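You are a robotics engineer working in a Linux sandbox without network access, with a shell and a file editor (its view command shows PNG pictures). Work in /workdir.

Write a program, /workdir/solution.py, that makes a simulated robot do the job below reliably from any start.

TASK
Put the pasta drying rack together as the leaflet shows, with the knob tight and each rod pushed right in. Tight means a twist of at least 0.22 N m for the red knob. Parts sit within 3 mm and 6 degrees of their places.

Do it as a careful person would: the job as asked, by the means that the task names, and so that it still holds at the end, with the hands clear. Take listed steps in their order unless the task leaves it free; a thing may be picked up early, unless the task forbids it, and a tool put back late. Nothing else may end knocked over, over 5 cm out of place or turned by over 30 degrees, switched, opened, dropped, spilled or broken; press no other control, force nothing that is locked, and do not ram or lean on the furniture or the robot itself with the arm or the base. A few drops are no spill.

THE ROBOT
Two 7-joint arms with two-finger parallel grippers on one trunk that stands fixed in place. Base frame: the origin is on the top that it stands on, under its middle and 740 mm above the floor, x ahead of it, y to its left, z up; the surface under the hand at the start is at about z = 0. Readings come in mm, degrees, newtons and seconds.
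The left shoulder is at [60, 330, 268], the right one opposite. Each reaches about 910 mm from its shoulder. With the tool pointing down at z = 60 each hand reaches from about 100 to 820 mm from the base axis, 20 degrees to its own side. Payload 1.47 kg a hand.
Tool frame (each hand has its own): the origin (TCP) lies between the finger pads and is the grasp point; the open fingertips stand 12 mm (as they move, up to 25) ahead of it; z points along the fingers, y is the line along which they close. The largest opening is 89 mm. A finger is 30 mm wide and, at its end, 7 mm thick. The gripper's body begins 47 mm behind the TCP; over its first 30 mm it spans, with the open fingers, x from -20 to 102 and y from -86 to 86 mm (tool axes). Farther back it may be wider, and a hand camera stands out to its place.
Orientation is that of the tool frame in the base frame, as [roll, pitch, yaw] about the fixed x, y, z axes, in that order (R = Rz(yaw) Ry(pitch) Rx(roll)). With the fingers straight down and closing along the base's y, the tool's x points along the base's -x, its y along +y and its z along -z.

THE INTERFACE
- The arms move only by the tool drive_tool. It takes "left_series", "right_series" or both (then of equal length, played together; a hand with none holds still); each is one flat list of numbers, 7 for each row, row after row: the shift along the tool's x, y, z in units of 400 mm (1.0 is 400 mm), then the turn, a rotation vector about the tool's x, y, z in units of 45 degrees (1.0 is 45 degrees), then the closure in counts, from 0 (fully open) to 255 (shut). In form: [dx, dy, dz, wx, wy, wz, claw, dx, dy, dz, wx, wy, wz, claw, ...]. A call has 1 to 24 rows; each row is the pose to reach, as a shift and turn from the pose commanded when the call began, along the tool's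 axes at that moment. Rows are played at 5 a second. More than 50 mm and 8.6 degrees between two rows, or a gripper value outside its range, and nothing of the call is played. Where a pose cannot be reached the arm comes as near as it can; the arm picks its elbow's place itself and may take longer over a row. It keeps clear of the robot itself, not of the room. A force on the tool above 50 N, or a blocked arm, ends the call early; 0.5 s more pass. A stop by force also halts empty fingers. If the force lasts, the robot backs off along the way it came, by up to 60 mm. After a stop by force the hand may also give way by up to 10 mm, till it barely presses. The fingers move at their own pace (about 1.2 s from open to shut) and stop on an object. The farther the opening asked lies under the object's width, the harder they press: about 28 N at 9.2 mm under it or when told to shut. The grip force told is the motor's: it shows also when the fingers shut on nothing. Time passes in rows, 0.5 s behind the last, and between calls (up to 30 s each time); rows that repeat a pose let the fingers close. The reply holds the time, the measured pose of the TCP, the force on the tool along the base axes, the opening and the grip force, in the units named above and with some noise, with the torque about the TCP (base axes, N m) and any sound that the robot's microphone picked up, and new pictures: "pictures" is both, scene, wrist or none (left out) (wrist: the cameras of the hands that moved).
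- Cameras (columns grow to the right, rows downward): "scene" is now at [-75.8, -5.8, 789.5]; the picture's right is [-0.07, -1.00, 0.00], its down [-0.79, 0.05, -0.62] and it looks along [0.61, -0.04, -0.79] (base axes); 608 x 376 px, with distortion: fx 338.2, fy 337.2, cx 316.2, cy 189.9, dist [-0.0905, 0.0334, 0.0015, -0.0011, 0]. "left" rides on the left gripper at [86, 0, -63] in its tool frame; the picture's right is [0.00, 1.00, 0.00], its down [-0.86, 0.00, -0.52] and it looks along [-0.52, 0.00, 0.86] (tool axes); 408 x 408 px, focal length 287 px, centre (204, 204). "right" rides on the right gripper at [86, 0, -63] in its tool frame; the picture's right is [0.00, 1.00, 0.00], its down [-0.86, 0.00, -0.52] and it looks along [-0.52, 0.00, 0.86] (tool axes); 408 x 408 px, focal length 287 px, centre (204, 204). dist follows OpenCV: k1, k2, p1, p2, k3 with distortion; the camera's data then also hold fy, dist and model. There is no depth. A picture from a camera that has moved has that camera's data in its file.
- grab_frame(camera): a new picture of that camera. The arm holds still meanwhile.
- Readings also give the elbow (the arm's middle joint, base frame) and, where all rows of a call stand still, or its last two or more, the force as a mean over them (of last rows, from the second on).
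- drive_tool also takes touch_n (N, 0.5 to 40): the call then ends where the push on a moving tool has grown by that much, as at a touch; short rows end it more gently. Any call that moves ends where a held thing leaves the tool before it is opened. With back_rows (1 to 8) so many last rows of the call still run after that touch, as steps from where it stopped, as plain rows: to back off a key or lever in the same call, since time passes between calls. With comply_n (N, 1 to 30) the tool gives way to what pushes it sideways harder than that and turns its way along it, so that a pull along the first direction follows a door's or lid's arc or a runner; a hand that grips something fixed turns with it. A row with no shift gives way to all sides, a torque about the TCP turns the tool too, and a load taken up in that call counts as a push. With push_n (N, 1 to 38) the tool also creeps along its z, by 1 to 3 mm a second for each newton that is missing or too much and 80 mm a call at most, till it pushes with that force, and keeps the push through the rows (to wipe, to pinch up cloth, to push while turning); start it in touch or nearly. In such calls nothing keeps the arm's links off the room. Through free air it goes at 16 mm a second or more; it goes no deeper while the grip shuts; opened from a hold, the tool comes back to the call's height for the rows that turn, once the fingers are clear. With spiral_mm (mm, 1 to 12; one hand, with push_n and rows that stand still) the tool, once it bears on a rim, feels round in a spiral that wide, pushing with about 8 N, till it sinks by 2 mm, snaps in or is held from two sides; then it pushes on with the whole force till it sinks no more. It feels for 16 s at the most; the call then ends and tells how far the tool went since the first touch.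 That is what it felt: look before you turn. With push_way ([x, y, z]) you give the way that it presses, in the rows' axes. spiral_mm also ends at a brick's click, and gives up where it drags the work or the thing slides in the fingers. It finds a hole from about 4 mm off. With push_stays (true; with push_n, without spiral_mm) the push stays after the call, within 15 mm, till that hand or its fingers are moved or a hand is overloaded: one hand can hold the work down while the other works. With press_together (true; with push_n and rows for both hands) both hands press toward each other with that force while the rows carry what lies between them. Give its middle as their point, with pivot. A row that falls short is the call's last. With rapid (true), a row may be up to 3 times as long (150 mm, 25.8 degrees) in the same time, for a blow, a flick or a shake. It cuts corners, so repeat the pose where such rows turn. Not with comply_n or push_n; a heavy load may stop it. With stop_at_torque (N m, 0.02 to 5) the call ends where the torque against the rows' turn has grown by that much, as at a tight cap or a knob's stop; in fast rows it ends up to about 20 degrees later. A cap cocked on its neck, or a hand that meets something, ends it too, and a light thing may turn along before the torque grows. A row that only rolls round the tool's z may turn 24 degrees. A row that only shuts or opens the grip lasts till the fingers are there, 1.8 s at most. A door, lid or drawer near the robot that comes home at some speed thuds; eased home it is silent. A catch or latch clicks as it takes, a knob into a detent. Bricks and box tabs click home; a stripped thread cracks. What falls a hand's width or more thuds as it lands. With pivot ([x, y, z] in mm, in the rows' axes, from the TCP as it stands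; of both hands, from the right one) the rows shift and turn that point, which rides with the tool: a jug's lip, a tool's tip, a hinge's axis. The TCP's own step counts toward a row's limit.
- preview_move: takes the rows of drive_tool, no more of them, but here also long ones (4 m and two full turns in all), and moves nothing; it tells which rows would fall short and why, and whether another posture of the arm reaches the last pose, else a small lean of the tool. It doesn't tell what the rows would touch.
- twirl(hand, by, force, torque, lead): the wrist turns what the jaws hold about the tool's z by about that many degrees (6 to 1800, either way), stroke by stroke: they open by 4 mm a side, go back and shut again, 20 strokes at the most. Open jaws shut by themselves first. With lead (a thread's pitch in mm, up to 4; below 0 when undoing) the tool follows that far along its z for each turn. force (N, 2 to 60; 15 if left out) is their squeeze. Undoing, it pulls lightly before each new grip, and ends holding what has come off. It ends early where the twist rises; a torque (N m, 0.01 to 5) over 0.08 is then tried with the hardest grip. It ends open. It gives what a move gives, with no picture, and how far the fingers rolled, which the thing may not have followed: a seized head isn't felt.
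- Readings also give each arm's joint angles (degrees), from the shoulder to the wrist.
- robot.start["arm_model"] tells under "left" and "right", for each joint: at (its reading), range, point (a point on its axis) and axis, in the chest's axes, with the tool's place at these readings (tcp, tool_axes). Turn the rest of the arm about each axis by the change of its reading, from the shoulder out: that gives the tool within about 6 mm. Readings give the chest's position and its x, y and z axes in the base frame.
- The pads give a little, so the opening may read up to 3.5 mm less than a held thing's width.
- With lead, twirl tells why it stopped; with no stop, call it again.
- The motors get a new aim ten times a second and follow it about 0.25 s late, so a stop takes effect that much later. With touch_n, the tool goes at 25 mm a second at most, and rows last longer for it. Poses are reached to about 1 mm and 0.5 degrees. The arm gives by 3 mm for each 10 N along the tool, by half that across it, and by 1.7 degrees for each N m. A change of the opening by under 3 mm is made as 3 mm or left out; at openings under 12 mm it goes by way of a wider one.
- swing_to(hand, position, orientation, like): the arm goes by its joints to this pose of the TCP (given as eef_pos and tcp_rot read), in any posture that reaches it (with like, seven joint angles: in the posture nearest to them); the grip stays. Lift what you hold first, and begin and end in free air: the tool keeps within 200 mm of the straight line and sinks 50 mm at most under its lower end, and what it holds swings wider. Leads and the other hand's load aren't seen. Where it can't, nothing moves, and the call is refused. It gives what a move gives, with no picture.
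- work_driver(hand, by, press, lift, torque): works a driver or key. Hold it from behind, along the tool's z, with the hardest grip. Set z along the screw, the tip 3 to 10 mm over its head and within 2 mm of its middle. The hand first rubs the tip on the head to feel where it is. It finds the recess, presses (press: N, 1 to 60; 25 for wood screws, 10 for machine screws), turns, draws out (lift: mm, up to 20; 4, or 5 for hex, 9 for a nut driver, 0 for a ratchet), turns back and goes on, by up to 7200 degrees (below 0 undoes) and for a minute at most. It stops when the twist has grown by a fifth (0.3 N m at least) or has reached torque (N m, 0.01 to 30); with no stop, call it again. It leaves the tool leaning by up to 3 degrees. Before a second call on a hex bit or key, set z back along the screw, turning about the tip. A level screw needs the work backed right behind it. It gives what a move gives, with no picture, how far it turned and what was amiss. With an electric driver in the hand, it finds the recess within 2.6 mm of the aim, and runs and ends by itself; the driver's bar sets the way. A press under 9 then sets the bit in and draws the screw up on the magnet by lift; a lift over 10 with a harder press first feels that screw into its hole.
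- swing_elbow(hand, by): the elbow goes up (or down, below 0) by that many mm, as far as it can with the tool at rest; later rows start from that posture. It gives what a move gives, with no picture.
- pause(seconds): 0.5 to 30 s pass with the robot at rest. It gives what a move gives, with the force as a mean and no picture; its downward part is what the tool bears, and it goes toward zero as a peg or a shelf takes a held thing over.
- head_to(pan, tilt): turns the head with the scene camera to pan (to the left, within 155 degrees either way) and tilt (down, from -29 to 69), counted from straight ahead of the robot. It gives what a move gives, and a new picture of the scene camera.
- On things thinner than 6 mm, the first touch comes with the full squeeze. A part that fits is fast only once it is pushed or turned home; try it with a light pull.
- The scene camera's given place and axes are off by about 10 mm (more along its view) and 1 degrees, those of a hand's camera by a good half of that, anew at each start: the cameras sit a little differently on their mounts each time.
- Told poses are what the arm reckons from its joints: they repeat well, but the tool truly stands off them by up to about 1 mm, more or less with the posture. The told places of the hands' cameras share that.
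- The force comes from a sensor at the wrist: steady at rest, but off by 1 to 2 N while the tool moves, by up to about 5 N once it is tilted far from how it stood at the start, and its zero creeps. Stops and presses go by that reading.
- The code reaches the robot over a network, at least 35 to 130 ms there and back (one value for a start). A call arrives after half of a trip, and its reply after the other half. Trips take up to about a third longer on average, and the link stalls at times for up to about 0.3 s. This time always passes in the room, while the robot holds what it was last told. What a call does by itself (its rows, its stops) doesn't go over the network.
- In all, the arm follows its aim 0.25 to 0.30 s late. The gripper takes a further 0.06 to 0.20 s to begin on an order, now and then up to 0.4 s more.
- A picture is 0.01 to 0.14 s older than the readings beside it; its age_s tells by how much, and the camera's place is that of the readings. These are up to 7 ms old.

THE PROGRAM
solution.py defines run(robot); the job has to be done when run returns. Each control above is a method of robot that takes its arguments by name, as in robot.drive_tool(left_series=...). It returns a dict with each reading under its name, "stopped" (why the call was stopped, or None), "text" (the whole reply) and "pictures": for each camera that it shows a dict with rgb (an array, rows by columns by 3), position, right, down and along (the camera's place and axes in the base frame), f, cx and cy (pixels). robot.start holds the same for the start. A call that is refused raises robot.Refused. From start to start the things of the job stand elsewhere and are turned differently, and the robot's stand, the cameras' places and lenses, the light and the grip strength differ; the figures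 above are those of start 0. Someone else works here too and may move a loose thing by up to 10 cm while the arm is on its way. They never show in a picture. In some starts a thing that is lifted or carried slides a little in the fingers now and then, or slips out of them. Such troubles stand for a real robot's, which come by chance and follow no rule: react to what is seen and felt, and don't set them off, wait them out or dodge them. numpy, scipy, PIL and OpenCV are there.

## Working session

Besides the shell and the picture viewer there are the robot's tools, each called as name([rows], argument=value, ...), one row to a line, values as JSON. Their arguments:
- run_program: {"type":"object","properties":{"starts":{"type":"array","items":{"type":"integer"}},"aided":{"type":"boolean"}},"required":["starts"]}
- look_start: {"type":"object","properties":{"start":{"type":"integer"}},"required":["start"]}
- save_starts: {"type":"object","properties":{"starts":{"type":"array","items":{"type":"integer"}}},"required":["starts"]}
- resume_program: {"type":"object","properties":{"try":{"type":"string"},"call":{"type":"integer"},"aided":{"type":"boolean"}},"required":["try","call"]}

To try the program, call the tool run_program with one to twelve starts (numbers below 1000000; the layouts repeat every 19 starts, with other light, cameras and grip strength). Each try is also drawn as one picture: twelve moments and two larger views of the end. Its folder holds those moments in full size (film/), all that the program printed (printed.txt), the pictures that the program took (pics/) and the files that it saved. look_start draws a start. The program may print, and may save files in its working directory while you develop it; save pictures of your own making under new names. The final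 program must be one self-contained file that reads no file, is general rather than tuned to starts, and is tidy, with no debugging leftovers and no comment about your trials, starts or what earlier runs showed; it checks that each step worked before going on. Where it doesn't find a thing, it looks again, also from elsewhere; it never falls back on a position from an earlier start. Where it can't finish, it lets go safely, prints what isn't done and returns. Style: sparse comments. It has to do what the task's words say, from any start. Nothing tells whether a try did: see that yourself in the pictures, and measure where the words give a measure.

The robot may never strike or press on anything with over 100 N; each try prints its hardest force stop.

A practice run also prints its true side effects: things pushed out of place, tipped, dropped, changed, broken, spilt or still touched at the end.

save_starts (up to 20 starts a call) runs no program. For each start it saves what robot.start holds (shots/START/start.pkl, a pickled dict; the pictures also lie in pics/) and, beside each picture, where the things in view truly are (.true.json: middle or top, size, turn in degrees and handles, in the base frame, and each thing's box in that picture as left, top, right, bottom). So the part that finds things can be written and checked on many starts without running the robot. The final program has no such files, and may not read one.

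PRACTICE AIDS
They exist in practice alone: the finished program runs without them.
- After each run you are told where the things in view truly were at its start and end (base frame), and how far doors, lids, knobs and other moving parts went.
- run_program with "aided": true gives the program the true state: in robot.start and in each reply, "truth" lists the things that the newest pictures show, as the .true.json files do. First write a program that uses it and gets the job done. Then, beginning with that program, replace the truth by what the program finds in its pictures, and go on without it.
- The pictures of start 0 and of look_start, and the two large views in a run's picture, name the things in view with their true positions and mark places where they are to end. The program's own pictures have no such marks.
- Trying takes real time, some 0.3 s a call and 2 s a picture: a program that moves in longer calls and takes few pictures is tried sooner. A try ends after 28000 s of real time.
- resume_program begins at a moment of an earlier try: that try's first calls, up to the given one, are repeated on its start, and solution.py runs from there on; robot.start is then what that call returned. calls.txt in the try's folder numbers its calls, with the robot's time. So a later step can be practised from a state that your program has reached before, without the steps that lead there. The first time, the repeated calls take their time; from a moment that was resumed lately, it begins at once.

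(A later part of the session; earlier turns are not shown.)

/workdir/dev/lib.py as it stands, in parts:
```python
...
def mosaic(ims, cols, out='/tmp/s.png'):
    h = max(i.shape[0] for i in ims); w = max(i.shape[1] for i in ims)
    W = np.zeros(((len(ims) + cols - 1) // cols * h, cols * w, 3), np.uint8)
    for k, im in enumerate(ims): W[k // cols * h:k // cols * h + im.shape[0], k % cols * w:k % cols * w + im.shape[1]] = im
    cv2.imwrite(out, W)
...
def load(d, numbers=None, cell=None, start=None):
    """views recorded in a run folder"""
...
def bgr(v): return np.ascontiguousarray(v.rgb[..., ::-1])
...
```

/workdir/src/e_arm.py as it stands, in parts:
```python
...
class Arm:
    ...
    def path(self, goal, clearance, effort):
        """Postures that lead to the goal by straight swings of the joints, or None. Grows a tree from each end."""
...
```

```bash
cd /workdir && cat src/e_arm.py src/f_parts.py src/g_grasp.py
```

```text
# ---------------------------------------------------------------- the arms

OPEN = 88.8
HAND_CAMERA = shift(86.2, 0, -63.5) @ turn(EY, -31.2) @ turn(EZ, 90)
HAND_LENS = {'f': 287.0, 'cx': 204, 'cy': 204, 'rgb': np.empty((408, 408, 0))}


def gripper_balls(width, closing_to=None):
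    """Balls (x, y, z, radius) in the tool frame. The fingertips advance as they close."""
    tip, balls = finger_tip(width if closing_to is None else closing_to), []
    for k in (1, -1):
        balls += [(x, k * (width / 2 + 3.5), tip - z, 4.5) for x in (-11, -4, 4, 11) for z in (4.5, 12)]
        balls += [(x, k * (width / 2 + 7), tip - z, 8) for x in (-7.5, 7.5) for z in (21, 33)]
        balls += [(0, k * (width / 2 + 14), tip - 52, 17)]
    balls += [(0, k * (width / 2 + 20), -68, 22) for k in (1, -1)] + [(0, y, -69, 22) for y in (-18, 0, 18)]
    return np.array(balls + [(0, -14, -108, 42), (0, 14, -108, 42), (0, 0, -145, 42), (86, 0, -74, 24), (64, 0, -104, 18)])


class Arm:
    def __init__(self, cell, hand):
        self.cell, self.hand = cell, hand
        self.chain = Chain(cell.state, hand)
        self.claw, self.trail = 0, []

    def read(self, name):
        return np.array(self.cell.state[f'{self.hand}_{name}'], float)

    @property
    def T(self):
        return pose(Rotation.from_euler('xyz', self.read('tcp_rot'), degrees=True).as_matrix(), self.read('eef_pos'))

    @property
    def q(self):
        return self.read('joint angles')

    @property
    def width(self):
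        return float(self.read('width'))

    @property
    def force(self):
        return self.read('contact_force')

    @property
    def other(self):
        return self.cell.arms[HANDS[self.hand == 'left']]

    @property
    def load(self):
        return next((b for b in self.cell.bodies if b.hand == self.hand), None)

    # -------- room to move

    def balls(self, q, tool=None):
        """Centres (posture, ball, xyz) and radii of the arm and of the balls that its tool carries."""
        L = self.chain.links(q)
        links = L[:, self.chain.balls[:, 0].astype(int)]
        arm = np.einsum('nkij,kj->nki', links[..., :3, :3], self.chain.balls[:, 1:4]) + links[..., :3, 3]
        tool = gripper_balls(self.width) if tool is None else tool
        T = L[:, 6] @ self.chain.tool
        hand = tool[:, :3] @ T[:, :3, :3].transpose(0, 2, 1) + T[:, None, :3, 3]
        return np.concatenate([arm, hand], 1), np.r_[self.chain.balls[:, 4], tool[:, 3]]

    def laden(self):
        """The balls of the gripper and of what it holds."""
        tool = gripper_balls(self.width)
        if self.load is None:
            return tool
        points = apply(self.load.T, self.load.shape.skin)
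        points = points[np.unique(np.round(points / 9), axis=0, return_index=True)[1]]
        return np.r_[tool, np.c_[points, np.full(len(points), 2.0)]]

    def room(self, tool=None, skip=(), other=None, floor=0.0):
        """A function that gives each posture's least distance from the things, the table and the other arm.

        The other arm counts in the postures `other`; by default, as it stands."""
        tools, tool = self.cell.tools, self.laden() if tool is None else tool
        things = [b for b in self.cell.bodies if b.hand != self.hand and b not in skip and not (b.hand and other is not None)]
        tree = cKDTree(np.concatenate([apply(b.at(tools), b.shape.skin) for b in things] + [MAST]))
        far = np.array([[0, 0, 1e4, 0]])
        for q in [self.other.q] if other is None else other:
            centres, radii = self.other.balls(q, self.other.laden())
            far = np.r_[far, np.c_[centres[0], radii]]

        def clearance(q):
            centres, radii = self.balls(q, tool)
            radii[:len(self.chain.balls)] += 10
            free = np.minimum(tree.query(centres, distance_upper_bound=120)[0], centres[..., 2] - floor) - radii
            square = (centres ** 2).sum(2)[..., None] - 2 * centres @ far[:, :3].T + (far[:, :3] ** 2).sum(1)
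            robot = (np.sqrt(np.maximum(square, 0)) - far[:, 3]).min(2) - radii
            return np.minimum(np.minimum(free, robot - 12).min(1), 50)
        return clearance

    def seeds(self, T):
        chain = self.chain
        aim = -chain.side * heading(T[:3, 3] - 200 * T[:3, 2] - chain.shoulder)
        shapes = [(0, 15, 0), (70, -25, -60), (120, -45, -95), (-25, 35, 30), (25, 30, -35)]
        return np.array([self.q] + [(aim + a, b, c, 105, 0, 70, 0) for a, b, c in shapes])

    def postures(self, routes, costs, clearance, margin=8.0, travel=1.0):
        """For routes (lists of tool poses) the postures that follow them: (cost, route number, postures), best first."""
        routes = np.array(routes)
        q = np.concatenate([self.seeds(route[0]) for route in routes])
        number = np.repeat(np.arange(len(routes)), len(q) // len(routes))
        q = self.chain.solve(routes[number, 0], q, 14, True)[0]
        track, free = np.zeros((len(q), 0, 7)), np.full(len(q), 50.0)
        for k in range(routes.shape[1]):
            q, good = self.chain.solve(routes[number, k], q, 14)
            good &= self.chain.slack(q) > 7
            if good.any():
                free[good] = np.minimum(free[good], clearance(q[good]))
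            good &= free > margin
            track = np.concatenate([track, q[:, None]], 1)[good]
            q, number, free = q[good], number[good], free[good]
            if not good.any():
                return []
        strain = self.chain.strain(track.reshape(-1, 7)).reshape(len(q), -1).max(1)
        cost = np.asarray(costs, float)[number] + strain + 6 / (free - margin + 3)
        wrist = routes[number, 0] @ [0, 0, -200, 1]
        cost += np.maximum(80 - self.chain.side * wrist[:, 1], 0) / 60
        cost += travel * np.linalg.norm((track[:, 0] - self.q) * JOINT_WEIGHT, axis=1) / 150
        return [(cost[k], number[k], track[k]) for k in np.argsort(cost)]

    def path(self, goal, clearance, effort):
        """Postures that lead to the goal by straight swings of the joints, or None. Grows a tree from each end."""
        ends = np.array([self.q, goal])
        end_room = clearance(ends)

        def advance(a, b):
            centres = self.balls(np.linspace(a, b, 5))[0]
            q = np.linspace(a, b, int(np.linalg.norm(np.diff(centres, axis=0), axis=2).sum(0).max() / 10) + 3)
            away = np.linalg.norm((q[:, None] - ends) * JOINT_WEIGHT, axis=2)
            need = np.minimum((end_room - 1.5 + 0.5 * away).min(1), 22)
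            for k in range(0, len(q), 16):
                blocked = clearance(q[k:k + 16]) < need[k:k + 16]
                if blocked.any():
                    return q[max(k + blocked.argmax() - 3, 0)]
            return b

        rng, hints = np.random.default_rng(effort), [goal]
        for back, up in ((0, 80), (0, 160), (100, 40), (80, 240)):
            for q, T in zip(ends, self.chain.tcp(ends)):
                raised, good = self.chain.solve(shift(*(back * unit((self.chain.shoulder - T[:3, 3]) * [1, 1, 0]) + up * EZ)) @ T, q)
                hints += list(raised[good])
        hints += self.trail[:-9:-1]
        trees = [[[ends[0]]], [[ends[1]]]]
        for n in range(effort):
            tips = np.array([way[-1] for tree in trees for way in tree])
            target = hints[n // 2] if n < 2 * len(hints) else tips[rng.integers(len(tips))] + rng.normal(size=7) * rng.uniform(5, 40)
            target = np.clip(target, self.chain.low + 5, self.chain.high - 5)
            for tree in trees[::(-1) ** n]:
                way = min(tree, key=lambda w: np.linalg.norm((w[-1] - target) * JOINT_WEIGHT))
                target = advance(way[-1], target)
                tree.append(way + [target])
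            if np.array_equal(trees[0][-1][-1], trees[1][-1][-1]):
                way, short = trees[0][-1] + trees[1][-1][::-1], []
                while len(way) > 1:
                    way = way[next(k for k in range(len(way) - 1, 0, -1) if k == 1 or np.array_equal(advance(way[0], way[k]), way[k])):]
                    short.append(way[0])
                return short
        return None

    # -------- moving

    def swing(self, goal):
        """One straight swing of the joints, halved where the tool would stray too far for a single call."""
        places = self.chain.tcp(np.linspace(self.q, goal, 9))[:, :3, 3]
        stray = np.linalg.norm(places - np.linspace(places[0], places[-1], 9), axis=1).max()
        if stray > 130 or places[:, 2].min() < min(places[0, 2], places[-1, 2]) - 30:
            self.swing((self.q + goal) / 2)
            return self.swing(goal)
        self.trail.append(self.q)
        T = self.chain.tcp(goal)[0]
        angles = Rotation.from_matrix(T[:3, :3]).as_euler('xyz', degrees=True)
        reply = self.cell.call('swing_to', hand=self.hand, position=T[:3, 3].tolist(), orientation=angles.tolist(), like=goal.tolist())
        if reply['stopped']:
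            raise Failed(f"the {self.hand} arm was stopped: {reply['stopped']}")

    def back_off(self):
        """Draws the tool straight out of a narrow place, by the way that leaves it most room."""
        clearance, T = self.room(floor=TRAY_Z), self.T
        now = clearance(self.q[None])[0]
        if now > 22:
            return
        ways = [unit(EZ * up - T[:3, 2] * back) * length for length in (40, 80, 120) for up, back in ((1, 0), (1, 1), (0, 1))]
        q, good = self.chain.solve(np.array([shift(*(s * way)) @ T for way in ways for s in np.linspace(0.1, 1, 10)]), np.tile(self.q, (90, 1)))
        free = np.where(good, clearance(q), -99).reshape(len(ways), -1)
        worth = np.minimum(free[:, -1], 26) + 4 * np.minimum(free.min(1) - now + 1, 0) - np.linalg.norm(ways, axis=1) / 100
        if worth.max() > now:
            self.drive(shift(*ways[worth.argmax()]) @ T, 15)

    def follow(self, options):
        """Swings to the start of the best option that there is a way to. Returns that option."""
        if options:
            self.back_off()
        for option, effort in [(option, 70) for option in options[:4]] + [(option, 700) for option in options[:9:4]]:
            way = self.path(option[2][0], self.room(floor=TRAY_Z), effort)
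            if way is not None:
                try:
                    for q in way:
                        self.swing(q)
                    return option
                except self.cell.robot.Refused:
                    continue
        raise Failed(f'the {self.hand} arm finds no way')

    def go(self, poses, costs, margin=20.0, other=None):
        """Swings to the best of these tool poses."""
        return self.follow(self.postures([[T] for T in poses], costs, self.room(other=other), margin))

    def park(self):
        places = [self.chain.shoulder + (x, self.chain.side * y, z) for x, y, z in ((270, 90, 130), (200, 220, 100), (330, 0, 200))]
        if min(np.linalg.norm(self.T[:3, 3] - p) for p in places) > 20:
            poses = [from_above(*p, yaw) for p in places for yaw in range(0, 360, 45)]
            self.go(poses, np.arange(len(poses)) // 8)

    def make_room(self, options, tool=None):
        """Parks the other arm if it stands near the best option's postures."""
        if options and self.room(tool, self.cell.bodies, floor=-100)(options[0][2]).min() < 30:
            self.other.park()

    def row(self, goal):
        d = gap(inv(self.T) @ goal, np.eye(4))
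        return np.r_[d[:3] / 400, d[3:] / 45]

    def play(self, rows, **options):
        series = [float(v) for row in rows for v in (*row, self.claw)]
        return self.cell.call('drive_tool', **{f'{self.hand}_series': series}, **options)['stopped']

    def drive(self, goal, step=25.0, turn_step=7.0, **options):
        """Moves the tool straight to the goal. Returns why it stopped short, if it did."""
        for _ in range(12):
            distance, angle = apart(goal, self.T)
            n = int(max(distance / step, angle / turn_step)) + 1
            stopped = self.play(np.linspace(0, self.row(goal), n + 1)[1:25], **options)
            if stopped or n <= 24:
                return stopped
        return 'it does not get there'

    def slide(self, way, step=25.0, **options):
        return self.drive(shift(*way) @ self.T, step, **options)

    def settle(self, goal, back, point=(0, 0, 0), within=0.3):
        """Brings a point of the tool exactly to its place at the goal.

        The arm ignores steps under a millimetre, so each try comes in afresh from the side `back`."""
        if apart(goal, self.T)[0] > 15 or apart(goal, self.T)[1] > 4:
            self.drive(goal, 12, 4)
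        for _ in range(5):
            miss = apply(goal, point) - apply(self.T, point)
            if np.linalg.norm(np.cross(miss, back)) < within and abs(miss @ back) < 1 and apart(goal, self.T)[1] < 0.6:
                break
            self.play([self.row(shift(*3 * back) @ goal), self.row(goal)])

    def open_to(self, width):
        self.claw = int(round(np.clip(255 * (1 - width / OPEN), 0, 255)))
        self.play(np.zeros((2, 6)))


JOINT_WEIGHT = np.array([1.0, 1.3, 0.8, 1.0, 0.6, 0.6, 0.35])
MAST = np.array([(x, y, z) for x in (-60, 0, 60) for y in (-50, 50) for z in range(0, 900, 30)], float)


class Cell:
    """The robot, its last readings and what is known of the things."""

    def __init__(self, robot):
        self.robot, self.state, self.bodies = robot, dict(robot.start), []
        self.arms = {hand: Arm(self, hand) for hand in HANDS}
        self.mounts = {hand: HAND_CAMERA for hand in HANDS}

    def call(self, name, **arguments):
        reply = getattr(self.robot, name)(**arguments)
        self.state.update(reply)
        return reply

    @property
    def tools(self):
        return {hand: arm.T for hand, arm in self.arms.items()}

    def screens(self, hand, tools):
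        """What of the robot may hide things from this hand's camera: fingers, and balls for the rest."""
        balls = []
        for arm in self.arms.values():
            centres, radii = arm.balls(arm.q)
            if arm.hand != hand:
                balls += [ball for ball in np.c_[centres[0], radii] if ball[3] > 17.5]
        return [(finger_shape(arm.width), tools[arm.hand]) for arm in self.arms.values()], balls

    def view(self, picture, hand=None):
        if hand:
            camera = self.tools[hand] @ self.mounts[hand]
        else:
            axes = Rotation.from_matrix(np.column_stack([picture[k] for k in ('right', 'down', 'along')]))
            camera = pose(axes.as_matrix(), picture['position'])
        return View(picture, camera, hand, self.tools, *self.screens(hand, self.tools))

    def look(self, camera):
        picture = self.call('grab_frame', camera=camera)['pictures'][camera]
        return self.view(picture, camera if camera in HANDS else None)


def gaze(target, distance, azimuth, tilt, roll=0.0):
    """The tool pose whose camera looks at the target, heading along azimuth and tilted up from straight down."""
    camera = shift(*target) @ turn(EZ, azimuth) @ turn(EY, 180 - tilt) @ turn(EZ, 90 + roll) @ shift(z=-distance)
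    return camera @ inv(HAND_CAMERA)


def from_above(x, y, z, yaw):
    """The tool pointing down, its camera looking towards the heading yaw."""
    return upright(x, y, z, yaw) @ turn(EY, 180)


# ---------------------------------------------------------------- finding the parts

class Part(Body):
    """A loose part. Its rests are the ways it may lie: (pose on the floor, period of yaw, doubt in its lean)."""

    def __init__(self, name, shape, colour, rests, twins, grasps):
        super().__init__(name, shape)
        self.colour, self.rests, self.twins, self.grasps = colour, rests, twins, grasps


def resting(shape, R=np.eye(4), period=360, lean_doubt=1.0, lift=0.0):
    skin = apply(R, shape.skin)
    return shift(*-apply(R, shape.middle)[:2], lift - skin[:, 2].min()) @ R, period, lean_doubt


def spins(n):
    return [turn(EZ, 360 * k / n) for k in range(n)]


def make_parts():
    side, parts = turn(EY, 90), []
    for name in ('notched foot', 'arched foot'):
        s = foot_shape(name == 'notched foot')
        rests = [resting(s, period=180), resting(s, period=180, lean_doubt=4, lift=4)]
        parts.append(Part(name, s, 'pale', rests, spins(2), foot_grasps()))
    s = post_shape()
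    rests = [resting(s, side, lift=9), resting(s, side, lean_doubt=3)]
    parts.append(Part('post', s, 'pale', rests, spins(4), post_grasps()))
    for name, first_bore in (('pale', 0), ('dark', 45)):
        s = hub_shape(first_bore)
        rests = [resting(s, period=90, lean_doubt=10), resting(s, side, lean_doubt=8), resting(s, turn(EY, 180), 90, 10)]
        parts.append(Part(f'{name} hub', s, name, rests, spins(4), hub_grasps()))
    s = collar_shape()
    rests = [resting(s, period=90, lean_doubt=3), resting(s, turn(EY, 30), lean_doubt=10),
             resting(s, turn(EY, 30) @ turn(EZ, 45), lean_doubt=10), resting(s, side, 180, 20)]
    flip = shift(z=COLLAR_H) @ turn(EX, 180)
    parts.append(Part('collar', s, 'red', rests, spins(4) + [T @ flip for T in spins(4)], collar_grasps()))
    s = washer_shape()
    rests = [resting(s, period=1, lift=8), resting(s, period=1, lean_doubt=8)]
    flip = shift(z=WASHER_H) @ turn(EX, 180)
    parts.append(Part('washer', s, 'pale', rests, spins(12) + [T @ flip for T in spins(12)], washer_grasps()))
    s = knob_shape()
    rests = [resting(s, period=1, lean_doubt=2), resting(s, turn(EY, 70), lean_doubt=12), resting(s, turn(EY, 180), 1, 15)]
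    parts.append(Part('knob', s, 'red', rests, spins(12), knob_grasps()))
    s = rod_shape()
    rests = [resting(s, side, 180, lift=12), resting(s, side, 180, 3)]
    parts += [Part(f'rod {k + 1}', s, 'pale', rests, spins(12) + [T @ turn(EX, 180) for T in spins(12)], rod_grasps()) for k in range(8)]
    return parts


def colour_of(views, body, scenery):
    tints = [tint for tint in (view.tint(body, scenery) for view in views) if tint is not None]
    if not tints:
        return None
    red, yellow, light = np.median(tints, 0)
    return 'red' if red - yellow > 0.2 else 'dark' if light < -0.34 and red - yellow > -0.1 else 'pale'


def best_views(views, body, scenery, n):
    """The views that show most of the body, and largest."""
    middle = apply(body.T, body.shape.middle)
    worth = [view.edges(body, scenery)[2].sum() / np.linalg.norm(view.camera[:3, 3] - middle) for view in views]
    return [views[k] for k in np.argsort(worth)[::-1][:n] if worth[k] > 0.3 * max(worth)]


def overlaps(body, others):
    points = apply(body.T, body.shape.middle + 0.6 * (body.shape.skin[::7] - body.shape.middle))
    for other in others:
        if other is not body and not other.hand:
            local = apply(inv(other.T), points)
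            inside = sum((local @ faces[:, :3].T - faces[:, 3]).max(1) < 0 for faces in other.shape.solids)
            if (inside > 0).mean() > 0.3:
                return True
    return False


def search(part, views, ground, scenery, slack=(0.7, 0.12), keep=8, sure=0.74, least=0.6):
    """Looks for the part all over the ground. Sets its pose and returns the support, or 0 if it isn't there."""
    old, best, others = part.T, (least, None), [b for b in scenery if b is not part]
    for rest, period, lean_doubt in part.rests:
        for _, part.T in ground.scan(part.shape, rest, period, keep):
            near = best_views(views, part, others, 3)
            if overlaps(part, others) or colour_of(near, part, others) != part.colour:
                continue
            slide = 2 + lean_doubt / 4
            doubt = (slide, slide, slide, lean_doubt, lean_doubt, 3 + lean_doubt)
            score = locate(near, part, doubt, others, [slack] * len(near), int(200 * lean_doubt))
            if score > best[0] and not overlaps(part, others):
                best = score, part.T
            if best[0] > sure:
                break
        if best[0] > sure:
            break
    part.T = old if best[1] is None else best[1]
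    return 0 if best[1] is None else best[0]
# ---------------------------------------------------------------- grasps

Grasp = namedtuple('Grasp', 'T width opening cost')


def pinch(point, yaw, pitch, below, width, opening, cost=0.0):
    """A grasp at a point of the part. The camera's side heads along yaw and is raised by pitch;
    the fingers' lowest corners end `below` the point."""
    depth = (below - 15 * abs(np.sin(np.radians(pitch)))) / np.cos(np.radians(pitch))
    T = shift(*point) @ turn(EZ, yaw) @ turn(EY, -pitch) @ turn(EX, 180) @ shift(z=depth - finger_tip(width))
    return Grasp(T, width, opening, cost + abs(pitch) / 12)


def foot_grasps():
    """Beside the notch, with the camera over the hole."""
    return [pinch((44 * k, 0, 12), 90 + 90 * k, pitch, 8, 44, 62) for k in (1, -1) for pitch in (0, 15, -15, 30, -30)]


def post_grasps():
    """Across two flats of the shaft, slanted so that the post can be stood up."""
    grasps = []
    for yaw in range(0, 360, 90):
        for slant, cost in ((45, 0), (55, 0.3), (65, 1), (80, 3), (100, 5), (120, 6)):
            for k in (1, -1):
                T = shift(z=POST_SHOULDER + 32) @ turn(EZ, yaw) @ turn(EY, -k * slant) @ turn(EX, 180) @ shift(z=-14)
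                grasps.append(Grasp(T, 15.2, 36, cost + (k < 0)))
    return grasps


def hub_grasps():
    grasps = [pinch((0, 0, 32), yaw, 0, 5, 34, 56) for yaw in range(0, 360, 15)]
    for yaw in range(0, 360, 30):
        grasps += [pinch((0, 0, 13), yaw, pitch, 9, 72, OPEN, 4) for pitch in (0, 25, -25, 45, -45)]
    return grasps


def collar_grasps():
    grasps = [pinch((0, 0, 8), yaw, pitch, 5, 34, 56) for yaw in range(0, 360, 15) for pitch in (0, 15, -15, 30, -30, 45)]
    flip = shift(z=COLLAR_H) @ turn(EX, 180)
    return grasps + [g._replace(T=flip @ g.T) for g in grasps]


def washer_grasps():
    return [pinch((0, 0, 0), yaw, pitch, below, 34, 52) for yaw in range(0, 360, 30) for pitch, below in ((0, 3), (15, 5.5), (-15, 5.5), (30, 6))]


def knob_grasps():
    return [pinch((0, 0, 20), yaw, pitch, 9, 34, 56, 4 * (pitch != 0)) for yaw in range(0, 360, 30) for pitch in (0, 25, -25)]


def rod_grasps():
    """For a rod that lies with its x down: short of the rail, leaning towards the end that goes in."""
    lying, grasps = turn(EY, -90), []
    for end in (0, 180):
        for yaw, pitch, cost in ((0, -20, 0), (0, 0, 1.5), (180, 20, 3), (180, 45, 2), (180, 60, 2)):
            grasp = pinch((0, 0, 0), yaw, pitch, 9 + abs(pitch) / 20, 10, 26)
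            grasps.append(grasp._replace(T=lying @ turn(EZ, end) @ shift(x=16 - abs(pitch) / 5) @ grasp.T, cost=cost))
    return grasps
```

```bash
cd /workdir && cat src/h_survey.py src/i_handle.py dev/rec.py dev/lib.py dev/build.py
```

```text
# ---------------------------------------------------------------- the survey

def around(azimuth):
    return [azimuth + d for d in (0, 20, -20, 45, -45)]


class Survey(Cell):
    """Finds the things on the table and calibrates the hands' cameras on them."""

    def __init__(self, robot):
        super().__init__(robot)
        self.parts = {part.name: part for part in make_parts()}
        self.rods = [part for part in self.parts.values() if part.name.startswith('rod')]
        self.leaflet, self.trays = Body('leaflet', leaflet_shape()), []

    @property
    def area(self):
        """Corners of the table's stretch in front of the leaflet."""
        return apply(self.leaflet.T, [(x, y, 0) for x in (-40, 480) for y in (-640, 640)])

    @property
    def ahead(self):
        return heading(self.leaflet.T[:3, 0])

    def add(self, body):
        if body not in self.bodies:
            self.bodies.append(body)

    def look_at(self, arm, target, distance, azimuths, tilts):
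        """A picture of the target from the first azimuth and tilt, or as near to them as the arm gets."""
        ways = [(a, t) for a in azimuths for t in tilts]
        costs = [abs(wrap(a - azimuths[0])) / 40 + abs(t - tilts[0]) / 15 for a, t in ways]
        options = arm.postures([[gaze(target, distance, a, t)] for a, t in ways], costs, arm.room(other=[]), 20)
        try:
            arm.make_room(options)
            arm.follow(options)
        except Failed:
            return []
        return [self.look(arm.hand)]

    def find_leaflet(self):
        for pan, tilt in ((0, 57), (0, 66), (-25, 57), (25, 57)):
            view = self.view(self.call('head_to', pan=pan, tilt=tilt)['pictures']['scene'])
            found = []
            for _, self.leaflet.T in Ground([view], [(-100, -500), (800, 500)], 8).scan(self.leaflet.shape, np.eye(4), 360, 4):
                found.append((locate([view], self.leaflet, (12, 12, 1, 0.1, 0.1, 2), [], [(8, 1)], 600), self.leaflet.T))
            score, self.leaflet.T = max(found, key=lambda f: f[0])
            print('leaflet', round(score, 2), self.leaflet.T[:3, 3])  #DEV
            if score > 0.6:
                return self.add(self.leaflet)
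        raise Failed('the leaflet was not found')

    def overview(self, arm, across, from_behind):
        target = apply(self.leaflet.T, (250 if from_behind else 200, across, 0))
        tilts = (8, 20, -5, -20) if from_behind else (15, 30, 45)
        return self.look_at(arm, target, 400, around(self.ahead + 180 * from_behind), tilts)

    def calibrate(self, views):
        """Takes pictures of the notched foot from several sides and corrects the cameras' mounts by them."""
        foot, close = self.parts['notched foot'], []
        for view in views[::-1]:
            if search(foot, [view], Ground([view], self.area, 3, [self.leaflet]), [self.leaflet], (6, 0.5), 3):
                break
        else:
            return None
        self.add(foot)
        for arm in self.arms.values():
            for distance, azimuth, tilts in ((300, 0, (30, 45)), (220, 90, (45, 30, 55)), (270, 180, (30, 15, 45, 0))):
                close += self.look_at(arm, foot.T[:3, 3], distance, around(self.ahead - arm.chain.side * azimuth), tilts)
        rough, starts = foot.T, []
        for view in close:
            foot.T = rough
            locate([view], foot, (7, 7, 5, 0.5, 0.5, 1), self.bodies, tries=2000)
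            starts.append(rough @ inv(foot.T) @ view.camera)
        foot.T, mounts = rough, dict(self.mounts)
        flat = {foot: upright(*rough[:2, 3], 0, heading(rough[:3, 0]))}
        fit(close, {foot: (8, 8, 0.7, 0.1, 0.1, 3)}, self.bodies, [(0.4, 0.08)] * len(close), (3, 2, 2, 2), flat, mounts, starts)
        good = [view.hand for view in close if support([view], foot, self.bodies)[0] > 0.45]
        print('calibration', [round(support([view], foot, self.bodies)[0], 2) for view in close])  #DEV
        if len(good) < len(close) or min(good.count(hand) for hand in HANDS) < 2:
            return None
        self.mounts = mounts
        for view in views:
            view.camera = view.tools[view.hand] @ mounts[view.hand]
        return close

    def find_trays(self, views):
        found = []
        for _, T in Ground(views, self.area, 6, [self.leaflet]).scan(tray_shape(), np.eye(4), 180, 5):
            tray = Body('tray', tray_shape(), T)
            found.append((locate(views, tray, (5, 5, 0.5, 0.1, 0.1, 1.5), [self.leaflet], tries=400), tray))
        self.trays = [tray for score, tray in sorted(found, key=lambda f: -f[0])[:2] if score > 0.65]
        self.bodies += self.trays

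    def find_row(self, views):
        """Finds the rods' rails, then a rod in each of their slots."""
        row = Body('row', row_shape())
        row.T = Ground(views, self.area, 4, [self.leaflet]).scan(row.shape, np.eye(4), 180, 1)[0][1]
        if locate(views, row, (4, 4, 0.5, 0.1, 0.1, 1), [], tries=400) < 0.4:
            return
        slots = []
        for y in np.r_[ROD_ROW[0] - 38, ROD_ROW, ROD_ROW[-1] + 38]:
            rod = Body('rod', self.rods[0].shape, row.T @ shift(0, y, 27) @ turn(EY, 90))
            near = best_views(views, rod, self.bodies, 3)
            slots.append((locate(near, rod, (3, 3, 0.5, 0.3, 0.3, 0.7), self.bodies, tries=300), rod.T))
        first = int(np.argmax([sum(score for score, _ in slots[k:k + 8]) for k in range(3)]))
        print('slots', [round(score, 2) for score, _ in slots])  #DEV
        self.add(Body('rails', props_shape((-42, 42), 4.5, 145, 29), row.T @ shift(y=38 * (first - 1))))
        for rod, (score, T) in zip(self.rods, slots[first:]):
            if score > 0.45:
                rod.T = T
                self.add(rod)

    def find_parts(self, views):
        grounds = {cell: Ground(views, self.area, cell, [self.leaflet], self.trays) for cell in (2, 3)}
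        for part in self.parts.values():
            if part not in self.bodies and part not in self.rods:
                score = search(part, views, grounds[3 if part.shape.radius > 100 else 2], self.bodies)
                print(part.name, round(score, 2), end=' | ')  #DEV
                if score:
                    self.add(part)

    def add_props(self):
        """The cradle and the pedestal stay behind on the tray when their parts are taken."""
        post, washer = self.parts['post'], self.parts['washer']
        if post.T[2, 3] > 31:
            self.add(Body('cradle', props_shape((50, 133), 6, 21, 38), upright(*post.T[:2, 3], 0, heading(post.T[:3, 2]))))
        if washer.T[2, 3] > 15:
            self.add(Body('pedestal', props_shape((0,), 6, 6, 18), upright(*washer.T[:2, 3], 0)))

    def survey(self):
        self.find_leaflet()
        views = [view for across in (300, 0) for arm in self.arms.values() for view in self.overview(arm, arm.chain.side * across, False)]
        for _ in range(3):
            close = self.calibrate(views)
            if close:
                break
            views += [view for arm in self.arms.values() for view in self.overview(arm, 0, False)]
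        else:
            raise Failed('the cameras could not be calibrated on the notched foot')
        views += close + [view for arm in self.arms.values() for view in self.overview(arm, arm.chain.side * 300, True)]
        self.find_trays(views)
        self.find_row(views)
        self.find_parts(views)
        doubts = {body: (2, 2, 1.5, 1, 1, 1.5) for body in self.bodies if body in self.parts.values() and body not in self.rods}
        doubts.update({tray: (2, 2, 0.5, 0.05, 0.05, 0.5) for tray in self.trays})
        fit(views, doubts, self.bodies, [(0.4, 0.08)] * len(views), (2, 2), mounts=self.mounts)
        locate(best_views(views, self.leaflet, [], 4), self.leaflet, (8, 8, 0.5, 0.1, 0.1, 1), [], tries=600)
        for part in self.parts.values():
            if part not in self.bodies:
                self.find_again(part)
        self.add_props()

    def find_again(self, part):
        """Looks for a part round its last known place, then all over the table."""
        spots = [] if part.T is None else [(apply(part.at(self.tools), part.shape.middle) * [1, 1, 0], 330)]
        spots += [(apply(self.leaflet.T, (x, y, 0)), 330) for x in (300, 100) for y in (-150, 150, -420, 420)]
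        part.hand, views = None, []
        self.bodies = [body for body in self.bodies if body is not part]
        for spot, distance in spots:
            arm = min(self.arms.values(), key=lambda a: np.linalg.norm(a.chain.shoulder - spot) + 500 * (a.load is not None))
            outward = heading(spot - arm.chain.shoulder)
            views += self.look_at(arm, spot, distance, around(outward), (20, 35, 50))
            views += self.look_at(arm, spot, distance, around(outward + 180), (15, 0, -15, -30))
            reach = np.array([spot - 260, spot + 260])
            if views and search(part, views, Ground(views, reach, 2, self.bodies, self.trays), self.bodies):
                return self.add(part)
        raise Failed(f'the {part.name} was not found')
# ---------------------------------------------------------------- taking and placing

HOVER = 65.0
IN_HAND = (1.5, 0.5, 1.5, 1.0, 2.5, 1.5)


class Lost(Exception):
    """A part has left the fingers, or isn't where it was."""


class Handler(Survey):
    """Takes parts and sets them where they belong."""

    @property
    def rack(self):
        """The mounted parts, from the table up."""
        return [part for part in self.parts.values() if part.seat is not None]

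    def reach_costs(self, arm, part, grasps, seats, rise):
        """For each grasp, the least cost of holding the part at one of the seats and above it."""
        tools = [seat @ g.T for g in grasps for seat in seats]
        room = arm.room(gripper_balls(grasps[0].width + 8, grasps[0].width), [part], [])
        costs = np.full(len(grasps), np.inf)
        for cost, k, _ in arm.postures([[shift(z=rise) @ T, T] for T in tools], np.zeros(len(tools)), room, 1.0, 0)[::-1]:
            costs[k // len(seats)] = cost
        return costs

    def ways_to_take(self, arm, part, seats, rise):
        """Options (cost, grasp, postures) for taking the part so that it can be brought to a seat."""
        ways = []
        for kind in {(g.opening, g.width) for g in part.grasps}:
            grasps = [g for g in part.grasps if (g.opening, g.width) == kind and (part.T @ g.T)[2, 2] < -0.3]
            if not grasps:
                continue
            routes = [[T @ shift(z=-HOVER), T, shift(z=40) @ T] for T in (part.T @ g.T for g in grasps)]
            options = arm.postures(routes, [g.cost for g in grasps], arm.room(gripper_balls(*kind), [part], []), 1.0, 0.5)
            numbers = list(dict.fromkeys(k for _, k, _ in options))[:40]
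            if numbers:
                later = dict(zip(numbers, self.reach_costs(arm, part, [grasps[k] for k in numbers], seats, rise)))
                ways += [(cost + later[k], grasps[k], track) for cost, k, track in options if later.get(k, np.inf) < np.inf]
        return sorted(ways, key=lambda way: way[0])

    def check_hold(self, arm):
        part = arm.load
        if abs(arm.width - part.held_width + 1.5) > 4:
            part.T, part.hand = part.at(self.tools), None
            raise Lost(part)

    def take(self, part, seats, rise, arms=None):
        """Picks the part up. Returns the arm that holds it."""
        ways = {arm: self.ways_to_take(arm, part, seats, rise) for arm in arms or self.arms.values()}
        arm = min(ways, key=lambda a: ways[a][0][0] + np.linalg.norm(a.chain.shoulder - part.T[:3, 3]) / 100 if ways[a] else np.inf)
        if not ways[arm]:
            raise Failed(f'the {part.name} cannot be reached')
        arm.make_room(ways[arm])
        arm.open_to(ways[arm][0][1].opening)
        cost, grasp, _ = arm.follow(ways[arm])
        arm.open_to(grasp.opening)
        before = part.T  #DEV
        score = locate([self.look(arm.hand)], part, (1.5, 1.5, 0.6, 1, 1, 2), self.bodies, tries=600)
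        print(f'take {part.name}: {arm.hand} cost {cost:.1f} w{grasp.width} tilt {180 - lean(arm.T):.0f} seen {score:.2f}', gap(part.T, before))  #DEV
        if score < 0.5:
            raise Lost(part)
        goal = part.T @ grasp.T
        arm.drive(goal @ shift(z=-45))
        if arm.drive(goal, 5, touch_n=5):
            print('touched on the way', gap(arm.T, goal))  #DEV
            arm.drive(goal @ shift(z=-HOVER))
            raise Lost(part)
        arm.open_to(0)
        part.T, part.hand, part.held_width = inv(arm.T) @ part.T, arm.hand, grasp.width
        self.check_hold(arm)
        arm.slide(40 * EZ, 10)
        self.check_hold(arm)
        before = part.T  #DEV
        score = locate([self.look(arm.hand)], part, IN_HAND, self.bodies, tries=1000)
        print(f' width {arm.width} in hand {score:.2f}', gap(part.T, before), 'force', arm.force)  #DEV
        return arm

    def bring(self, arm, seats, heights):
        """Carries the part to above the seat that suits the arm best. Returns that seat's number and the postures."""
        part = arm.load
        routes = [[shift(z=z) @ seat @ inv(part.T) for z in heights] for seat in seats]
        room = arm.room(gripper_balls(arm.width + 8, arm.width), other=[])
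        options = arm.postures(routes, np.zeros(len(routes)), room, -1.0)
        arm.make_room(options)
        _, k, track = arm.follow(options)
        self.check_hold(arm)
        return k, track

    def watch(self, arm, spot, axis, track):
        """Brings this arm's camera to where it best shows how the other's load stands off the axis through the spot."""
        holder, across = arm.other, np.eye(3) - np.outer(axis, axis)
        groups = [holder.load], [b for b in self.rack if np.linalg.norm(apply(b.T, b.shape.middle) - spot) < b.shape.radius + 50]
        tools = {**self.tools, holder.hand: holder.chain.tcp(track[1])[0]}

        def sharpness(hand, T):
            sight = Sight(HAND_LENS, T @ HAND_CAMERA, hand, {**tools, hand: T}, *self.screens(hand, {**tools, hand: T}))
            return np.array([sum(sight.sharpness(b, self.bodies, spot) for b in group) for group in groups])

        own = sharpness(holder.hand, tools[holder.hand]) + 0.2 * np.eye(3)
        ways = [(d, a, t, roll) for d in (180, 250) for a in range(0, 360, 20) for t in (30, 50, 70, 85) for roll in (0, 180)]
        poses = [gaze(spot, *way) for way in ways]
        arm.open_to(OPEN)
        options = arm.postures([[T] for T in poses], np.zeros(len(ways)), arm.room(other=track), 10, 0.3)
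        blur = {k: np.trace(across @ np.linalg.inv(own + sharpness(arm.hand, poses[k])).sum(0)) for k in {o[1] for o in options[:250]}}
        _, k, _ = arm.follow(sorted(options[:250], key=lambda option: option[0] + 4 * np.log(blur[option[1]])))
        print(f' watch {ways[k]} blur {np.sqrt(blur[k]):.2f}')  #DEV

    def measure(self, views, extra=None):
        """Fits the rack, and any extra bodies (body: doubt), to the views. Returns the supports."""
        foot = self.rack[0]
        doubts = {**{part: part.play for part in self.rack}, **(extra or {})}
        slacks = [(0.25, 0.08)] + [(1.0, 0.15)] * (len(views) - 1)
        before = {b: b.T for b in doubts}  #DEV
        found = fit(views, doubts, self.bodies, slacks, (4, 3, 2, 2), {foot: upright(*foot.T[:3, 3], heading(foot.T[:3, 0]))})
        print(f' v{views[0].number}', ' '.join(f'{b.name[:4]} {found[b]:.2f}' for b in doubts), *[gap(b.T, before[b]) for b in list(doubts)[-2:]])  #DEV
        return found

    def both(self, arm):
        return [self.look(arm.hand), self.look(arm.other.hand)]

    def release(self, arm, way):
        part = arm.load
        part.T, part.hand = part.at(self.tools), None
        arm.open_to(min(arm.width + 12, OPEN))
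        arm.slide(way, 10, touch_n=8)

    def feel_in(self, arm, mouth, point, tries=10):
        """Dabs the held part round the pose where it begins to engage, along its z, till it sinks in."""
        goal, out = mouth @ inv(arm.load.T), mouth[:3, 2] * np.sign(mouth[:3, 2] @ (arm.load.at(self.tools) - mouth)[:3, 3])
        point = apply(arm.load.T, point)
        places = np.mgrid[-3:3.1:0.2, -3:3.1:0.2].reshape(2, -1).T @ mouth[:3, :2].T
        belief = 1 / (1 + (places ** 2).sum(1) / 1.5) ** 2
        near = np.exp(-((places[:, None] - places) ** 2).sum(2) / 0.4)
        for _ in range(tries):
            arm.settle(shift(*(places[(near @ belief).argmax()] + 3 * out)) @ goal, out, point)
            if not arm.slide(-6.5 * out, 1.4, touch_n=3):
                return True
            missed = apply(arm.T, point) - apply(goal, point)
            print('  dab', missed, arm.force)  #DEV
            belief *= 1 - 0.9 * np.exp(-(np.cross(places - missed, out) ** 2).sum(1) ** 2 / 0.2)
            arm.slide(3 * out)
        return False

    def mate(self, part, base, seat, clear, entry, drop, play, hold=False):
        """Sets the part on its base from above."""
        seats = [seat @ twin for twin in part.twins]
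        arm = self.take(part, [shift(z=drop) @ base.T @ s for s in seats], clear + 40 - drop)
        k, track = self.bring(arm, [base.T @ s for s in seats], (clear + 40, clear + 6, drop))

        def lifted(height):
            return shift(z=height) @ base.T @ seats[k]

        self.watch(arm.other, apply(base.T @ seat, (0, 0, entry + 5)), EZ, track)
        views = self.both(arm)
        locate(views, part, IN_HAND, self.bodies, tries=1000)
        self.measure(views, {part: IN_HAND})
        for _ in range(3):
            arm.drive(lifted(clear + 6) @ inv(part.T), 10)
            self.measure(self.both(arm), {part: IN_HAND})
            if apart(lifted(clear + 6), part.at(self.tools))[0] < 1.5:
                break
        if not self.feel_in(arm, lifted(entry), (0, 0, 0)):
            raise Failed('no hole')
        stopped = arm.slide((drop - 1.5 - entry + 3.5) * EZ, 2.5, touch_n=4)
        print(' down', bool(stopped), gap(part.at(self.tools), lifted(0)), arm.force)  #DEV
        part.base, part.seat, part.play = base, seats[k], play
        if hold:
            return arm
        self.release(arm, 45 * EZ)
        part.T = lifted(0)
        self.measure(self.both(arm), {part: (1, 1, 3, 2, 2, 3)})
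        print(' off', gap(inv(base.T) @ part.T, seats[k]))  #DEV

# ---- development recorder
import pickle as _pk, time as _time, base64 as _b64, zlib as _zl
np.set_printoptions(precision=2, suppress=True, linewidth=200)
_view = Cell.view
_count = [0]; _calls = [0]
def _rec_view(self, picture, hand=None):
    v = _view(self, picture, hand)
    v.number = _count[0]; _count[0] += 1
    _pk.dump(dict(picture=picture, hand=hand, state={k: x for k, x in self.state.items() if k not in ('pictures', 'text')}, mounts=dict(self.mounts),
                  bodies=[(b.name, b.T, b.hand) for b in self.bodies]), open(f'v{v.number:03d}.pkl', 'wb'))
    return v
Cell.view = _rec_view
_call = Cell.call
def _rec_call(self, name, **k):
    _calls[0] += 1
    try: r = _call(self, name, **k)
    except self.robot.Refused as e:
        print('REFUSED', name, str(e)[:200]); raise
    open('log.txt', 'a').write(f"{_calls[0]} {name} {({a: b for a, b in k.items() if 'series' not in a})} v{_count[0]}\n{r['text']}\n")
    return r
Cell.call = _rec_call
_PROPS = {'leaflet': leaflet_shape, 'tray': tray_shape, 'rails': lambda: props_shape((-42, 42), 4.5, 145, 29),
          'cradle': lambda: props_shape((50, 133), 6, 21, 38), 'pedestal': lambda: props_shape((0,), 6, 6, 18)}
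def _plain(x): return isinstance(x, (int, float, str, bool, np.ndarray, type(None))) or isinstance(x, (list, tuple)) and not hasattr(x, '_fields') and all(map(_plain, x))
def checkpoint(job, name):
    d = dict(calls=_calls[0], mounts=job.mounts, claws={h: a.claw for h, a in job.arms.items()},
             state={k: x for k, x in job.state.items() if k not in ('pictures', 'text', 'truth')},
             bodies=[(b.name, {k: x for k, x in vars(b).items() if _plain(x) and k not in ('rests', 'twins', 'grasps', 'pivot')} | {'base': b.base and b.base.name}) for b in job.bodies],
             extra={k: x for k, x in vars(job).items() if _plain(x) and k not in ('bodies', 'trays', 'rods')})
    _pk.dump(d, open(f'cp_{name}.pkl', 'wb'))
def restore(cls, robot, d):
    class R:
        start = {**d['state'], **robot.start}
        def __getattr__(s, k): return getattr(robot, k)
    job = cls(R()); job.mounts = d['mounts']; vars(job).update(d['extra']); _calls[0] = d['calls']
    for h, a in job.arms.items(): a.claw = d['claws'][h]
    for name, v in d['bodies']:
        b = job.parts.get(name) or (job.leaflet if name == 'leaflet' else Body(name, _PROPS[name]()))
        vars(b).update(v); job.bodies.append(b); b.base = job.parts.get(b.base)
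        if name == 'tray': job.trays.append(b)
    return job
_N = {'post': 'rack post', 'collar': 'red collar', 'washer': 'brass washer', 'knob': 'red knob'}
def truth_of(job, name):
    return [t for t in job.state.get('truth', []) if t['name'] == ('drying rod' if name.startswith('rod') else _N.get(name, name))]
def guarded(job, f):
    try: f()
    except Exception:
        checkpoint(job, 'crash'); raise
"""from lib import *  : loads all of src into this namespace, with helpers for offline work"""
import glob, pickle, sys, json, time, os
for _f in sorted(glob.glob('/workdir/src/[a-y]_*.py')):
    exec(compile(open(_f).read(), _f, 'exec'))
np.set_printoptions(precision=2, suppress=True, linewidth=200)
class FakeRobot:
    class Refused(Exception): pass
    def __init__(s, start): s.start = start
def shot(i): return pickle.load(open(f'/workdir/shots/{i}/start.pkl', 'rb'))
def truth(i):
    seen = {}
    for c in ['scene', 'left', 'right']:
        for t in json.load(open(f'/workdir/shots/{i}/pics/000_{c}.true.json'))['things']: seen[(t['name'], tuple(t['centre']))] = t
    return list(seen.values())
def paint(view, bodies, scenery=(), sc=2, camera=None):
    im = cv2.resize(np.ascontiguousarray(view.rgb[..., ::-1]), None, fx=sc, fy=sc, interpolation=cv2.INTER_CUBIC)
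    for k, b in enumerate(bodies):
        P = view.edges(b, scenery, camera)[0]
        for p in (view.project(P, camera)[0] + .5) * sc - .5: cv2.circle(im, tuple(np.round(p * 8).astype(int)), 8, [(0, 255, 0), (255, 255, 0), (255, 0, 255), (0, 255, 255)][k % 4], -1, cv2.LINE_AA, 3)
    return im
def mosaic(ims, cols, out='/tmp/s.png'):
    h = max(i.shape[0] for i in ims); w = max(i.shape[1] for i in ims)
    W = np.zeros(((len(ims) + cols - 1) // cols * h, cols * w, 3), np.uint8)
    for k, im in enumerate(ims): W[k // cols * h:k // cols * h + im.shape[0], k % cols * w:k % cols * w + im.shape[1]] = im
    cv2.imwrite(out, W)
def rundir(i):
    return sorted(d for d in glob.glob(f'/workdir/runs/00[678]_start{i}'))[-1]
def load(d, numbers=None, cell=None, start=None):
    """views recorded in a run folder"""
    out = []
    for f in sorted(glob.glob(d + '/v*.pkl')):
        n = int(f[-7:-4])
        if numbers is not None and n not in numbers: continue
        r = pickle.load(open(f, 'rb'))
        if cell is None:
            cell = Cell(FakeRobot(shot(int(d.split('start')[-1].split('_')[0].strip('/')) % 19) if start is None else start))
        cell.state.update(r['state']); cell.mounts.update(r['mounts'])
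        v = cell.view(r['picture'], r['hand']); v.rec = r; v.number = n; out.append(v)
    return cell, out
def bgr(v): return np.ascontiguousarray(v.rgb[..., ::-1])
def run_truth(vs):
    seen = {}
    for v in vs:
        for t in v.rec['state'].get('truth', []): seen[(t['name'], tuple(t['centre']))] = t
    return list(seen.values())
def survey_data(i):
    c,vs=load(rundir(i)); m,T=pickle.load(open(f'/tmp/cal{i}.pkl','rb'))
    c.mounts.update(m)
    for v in vs[1:]: v.camera=v.tools[v.hand]@m[v.hand]
    return c,vs,T
def ortho(v,xs,ys,z):
    P=np.dstack([*np.meshgrid(xs,ys,indexing='ij'),np.full((len(xs),len(ys)),z)])
    uv,ins=v.project(P)
    return cv2.remap(bgr(v),uv.astype(np.float32),None,cv2.INTER_CUBIC)*ins[...,None].astype(np.uint8)
def job_from(path, cls=None, start=None):
    """an offline job from a checkpoint"""
    ns = globals()
    if 'restore' not in ns:
        src = open('/workdir/dev/rec.py').read()
        exec(src[src.index('_PROPS ='):], ns); ns['_calls'] = [0]
    d = pickle.load(open(path, 'rb'))
    n = int(path.split('start')[-1].split('/')[0].split('_')[0]) % 19
    return restore(cls or Handler, FakeRobot({**shot(n), **d['state']}), d)
"""build.py main.py [checkpoint.pkl] -> solution.py ; build.py final"""
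import sys, glob, base64, zlib, pickle
src = '\n\n'.join(open(f).read().rstrip('\n') + '\n' for f in sorted(glob.glob('/workdir/src/[a-z]_*.py')))
if sys.argv[1] == 'final':
    out = ''.join(l for l in src.splitlines(True) if not l.rstrip().endswith('#DEV'))
else:
    out = src + open('/workdir/dev/rec.py').read()
    if len(sys.argv) > 2:
        raw = open(sys.argv[2], 'rb').read(); print('resume at call', pickle.loads(raw)['calls'])
        out += f"CP = _pk.loads(_zl.decompress(_b64.b64decode({base64.b64encode(zlib.compress(raw))!r})))\n"
    else: out += 'CP = None\n'
    out += open(sys.argv[1]).read()
compile(out, 'solution.py', 'exec')
open('/workdir/solution.py', 'w').write(out)
```

```bash
cd /workdir && python3 -c "
import sys; sys.path.insert(0,'dev')
from lib import *
c,vs=load('runs/026_start2')
mosaic([cv2.resize(bgr(v),None,fx=1.6,fy=1.6,interpolation=cv2.INTER_CUBIC) for v in vs],3)
"
```

```text
(no output)
```

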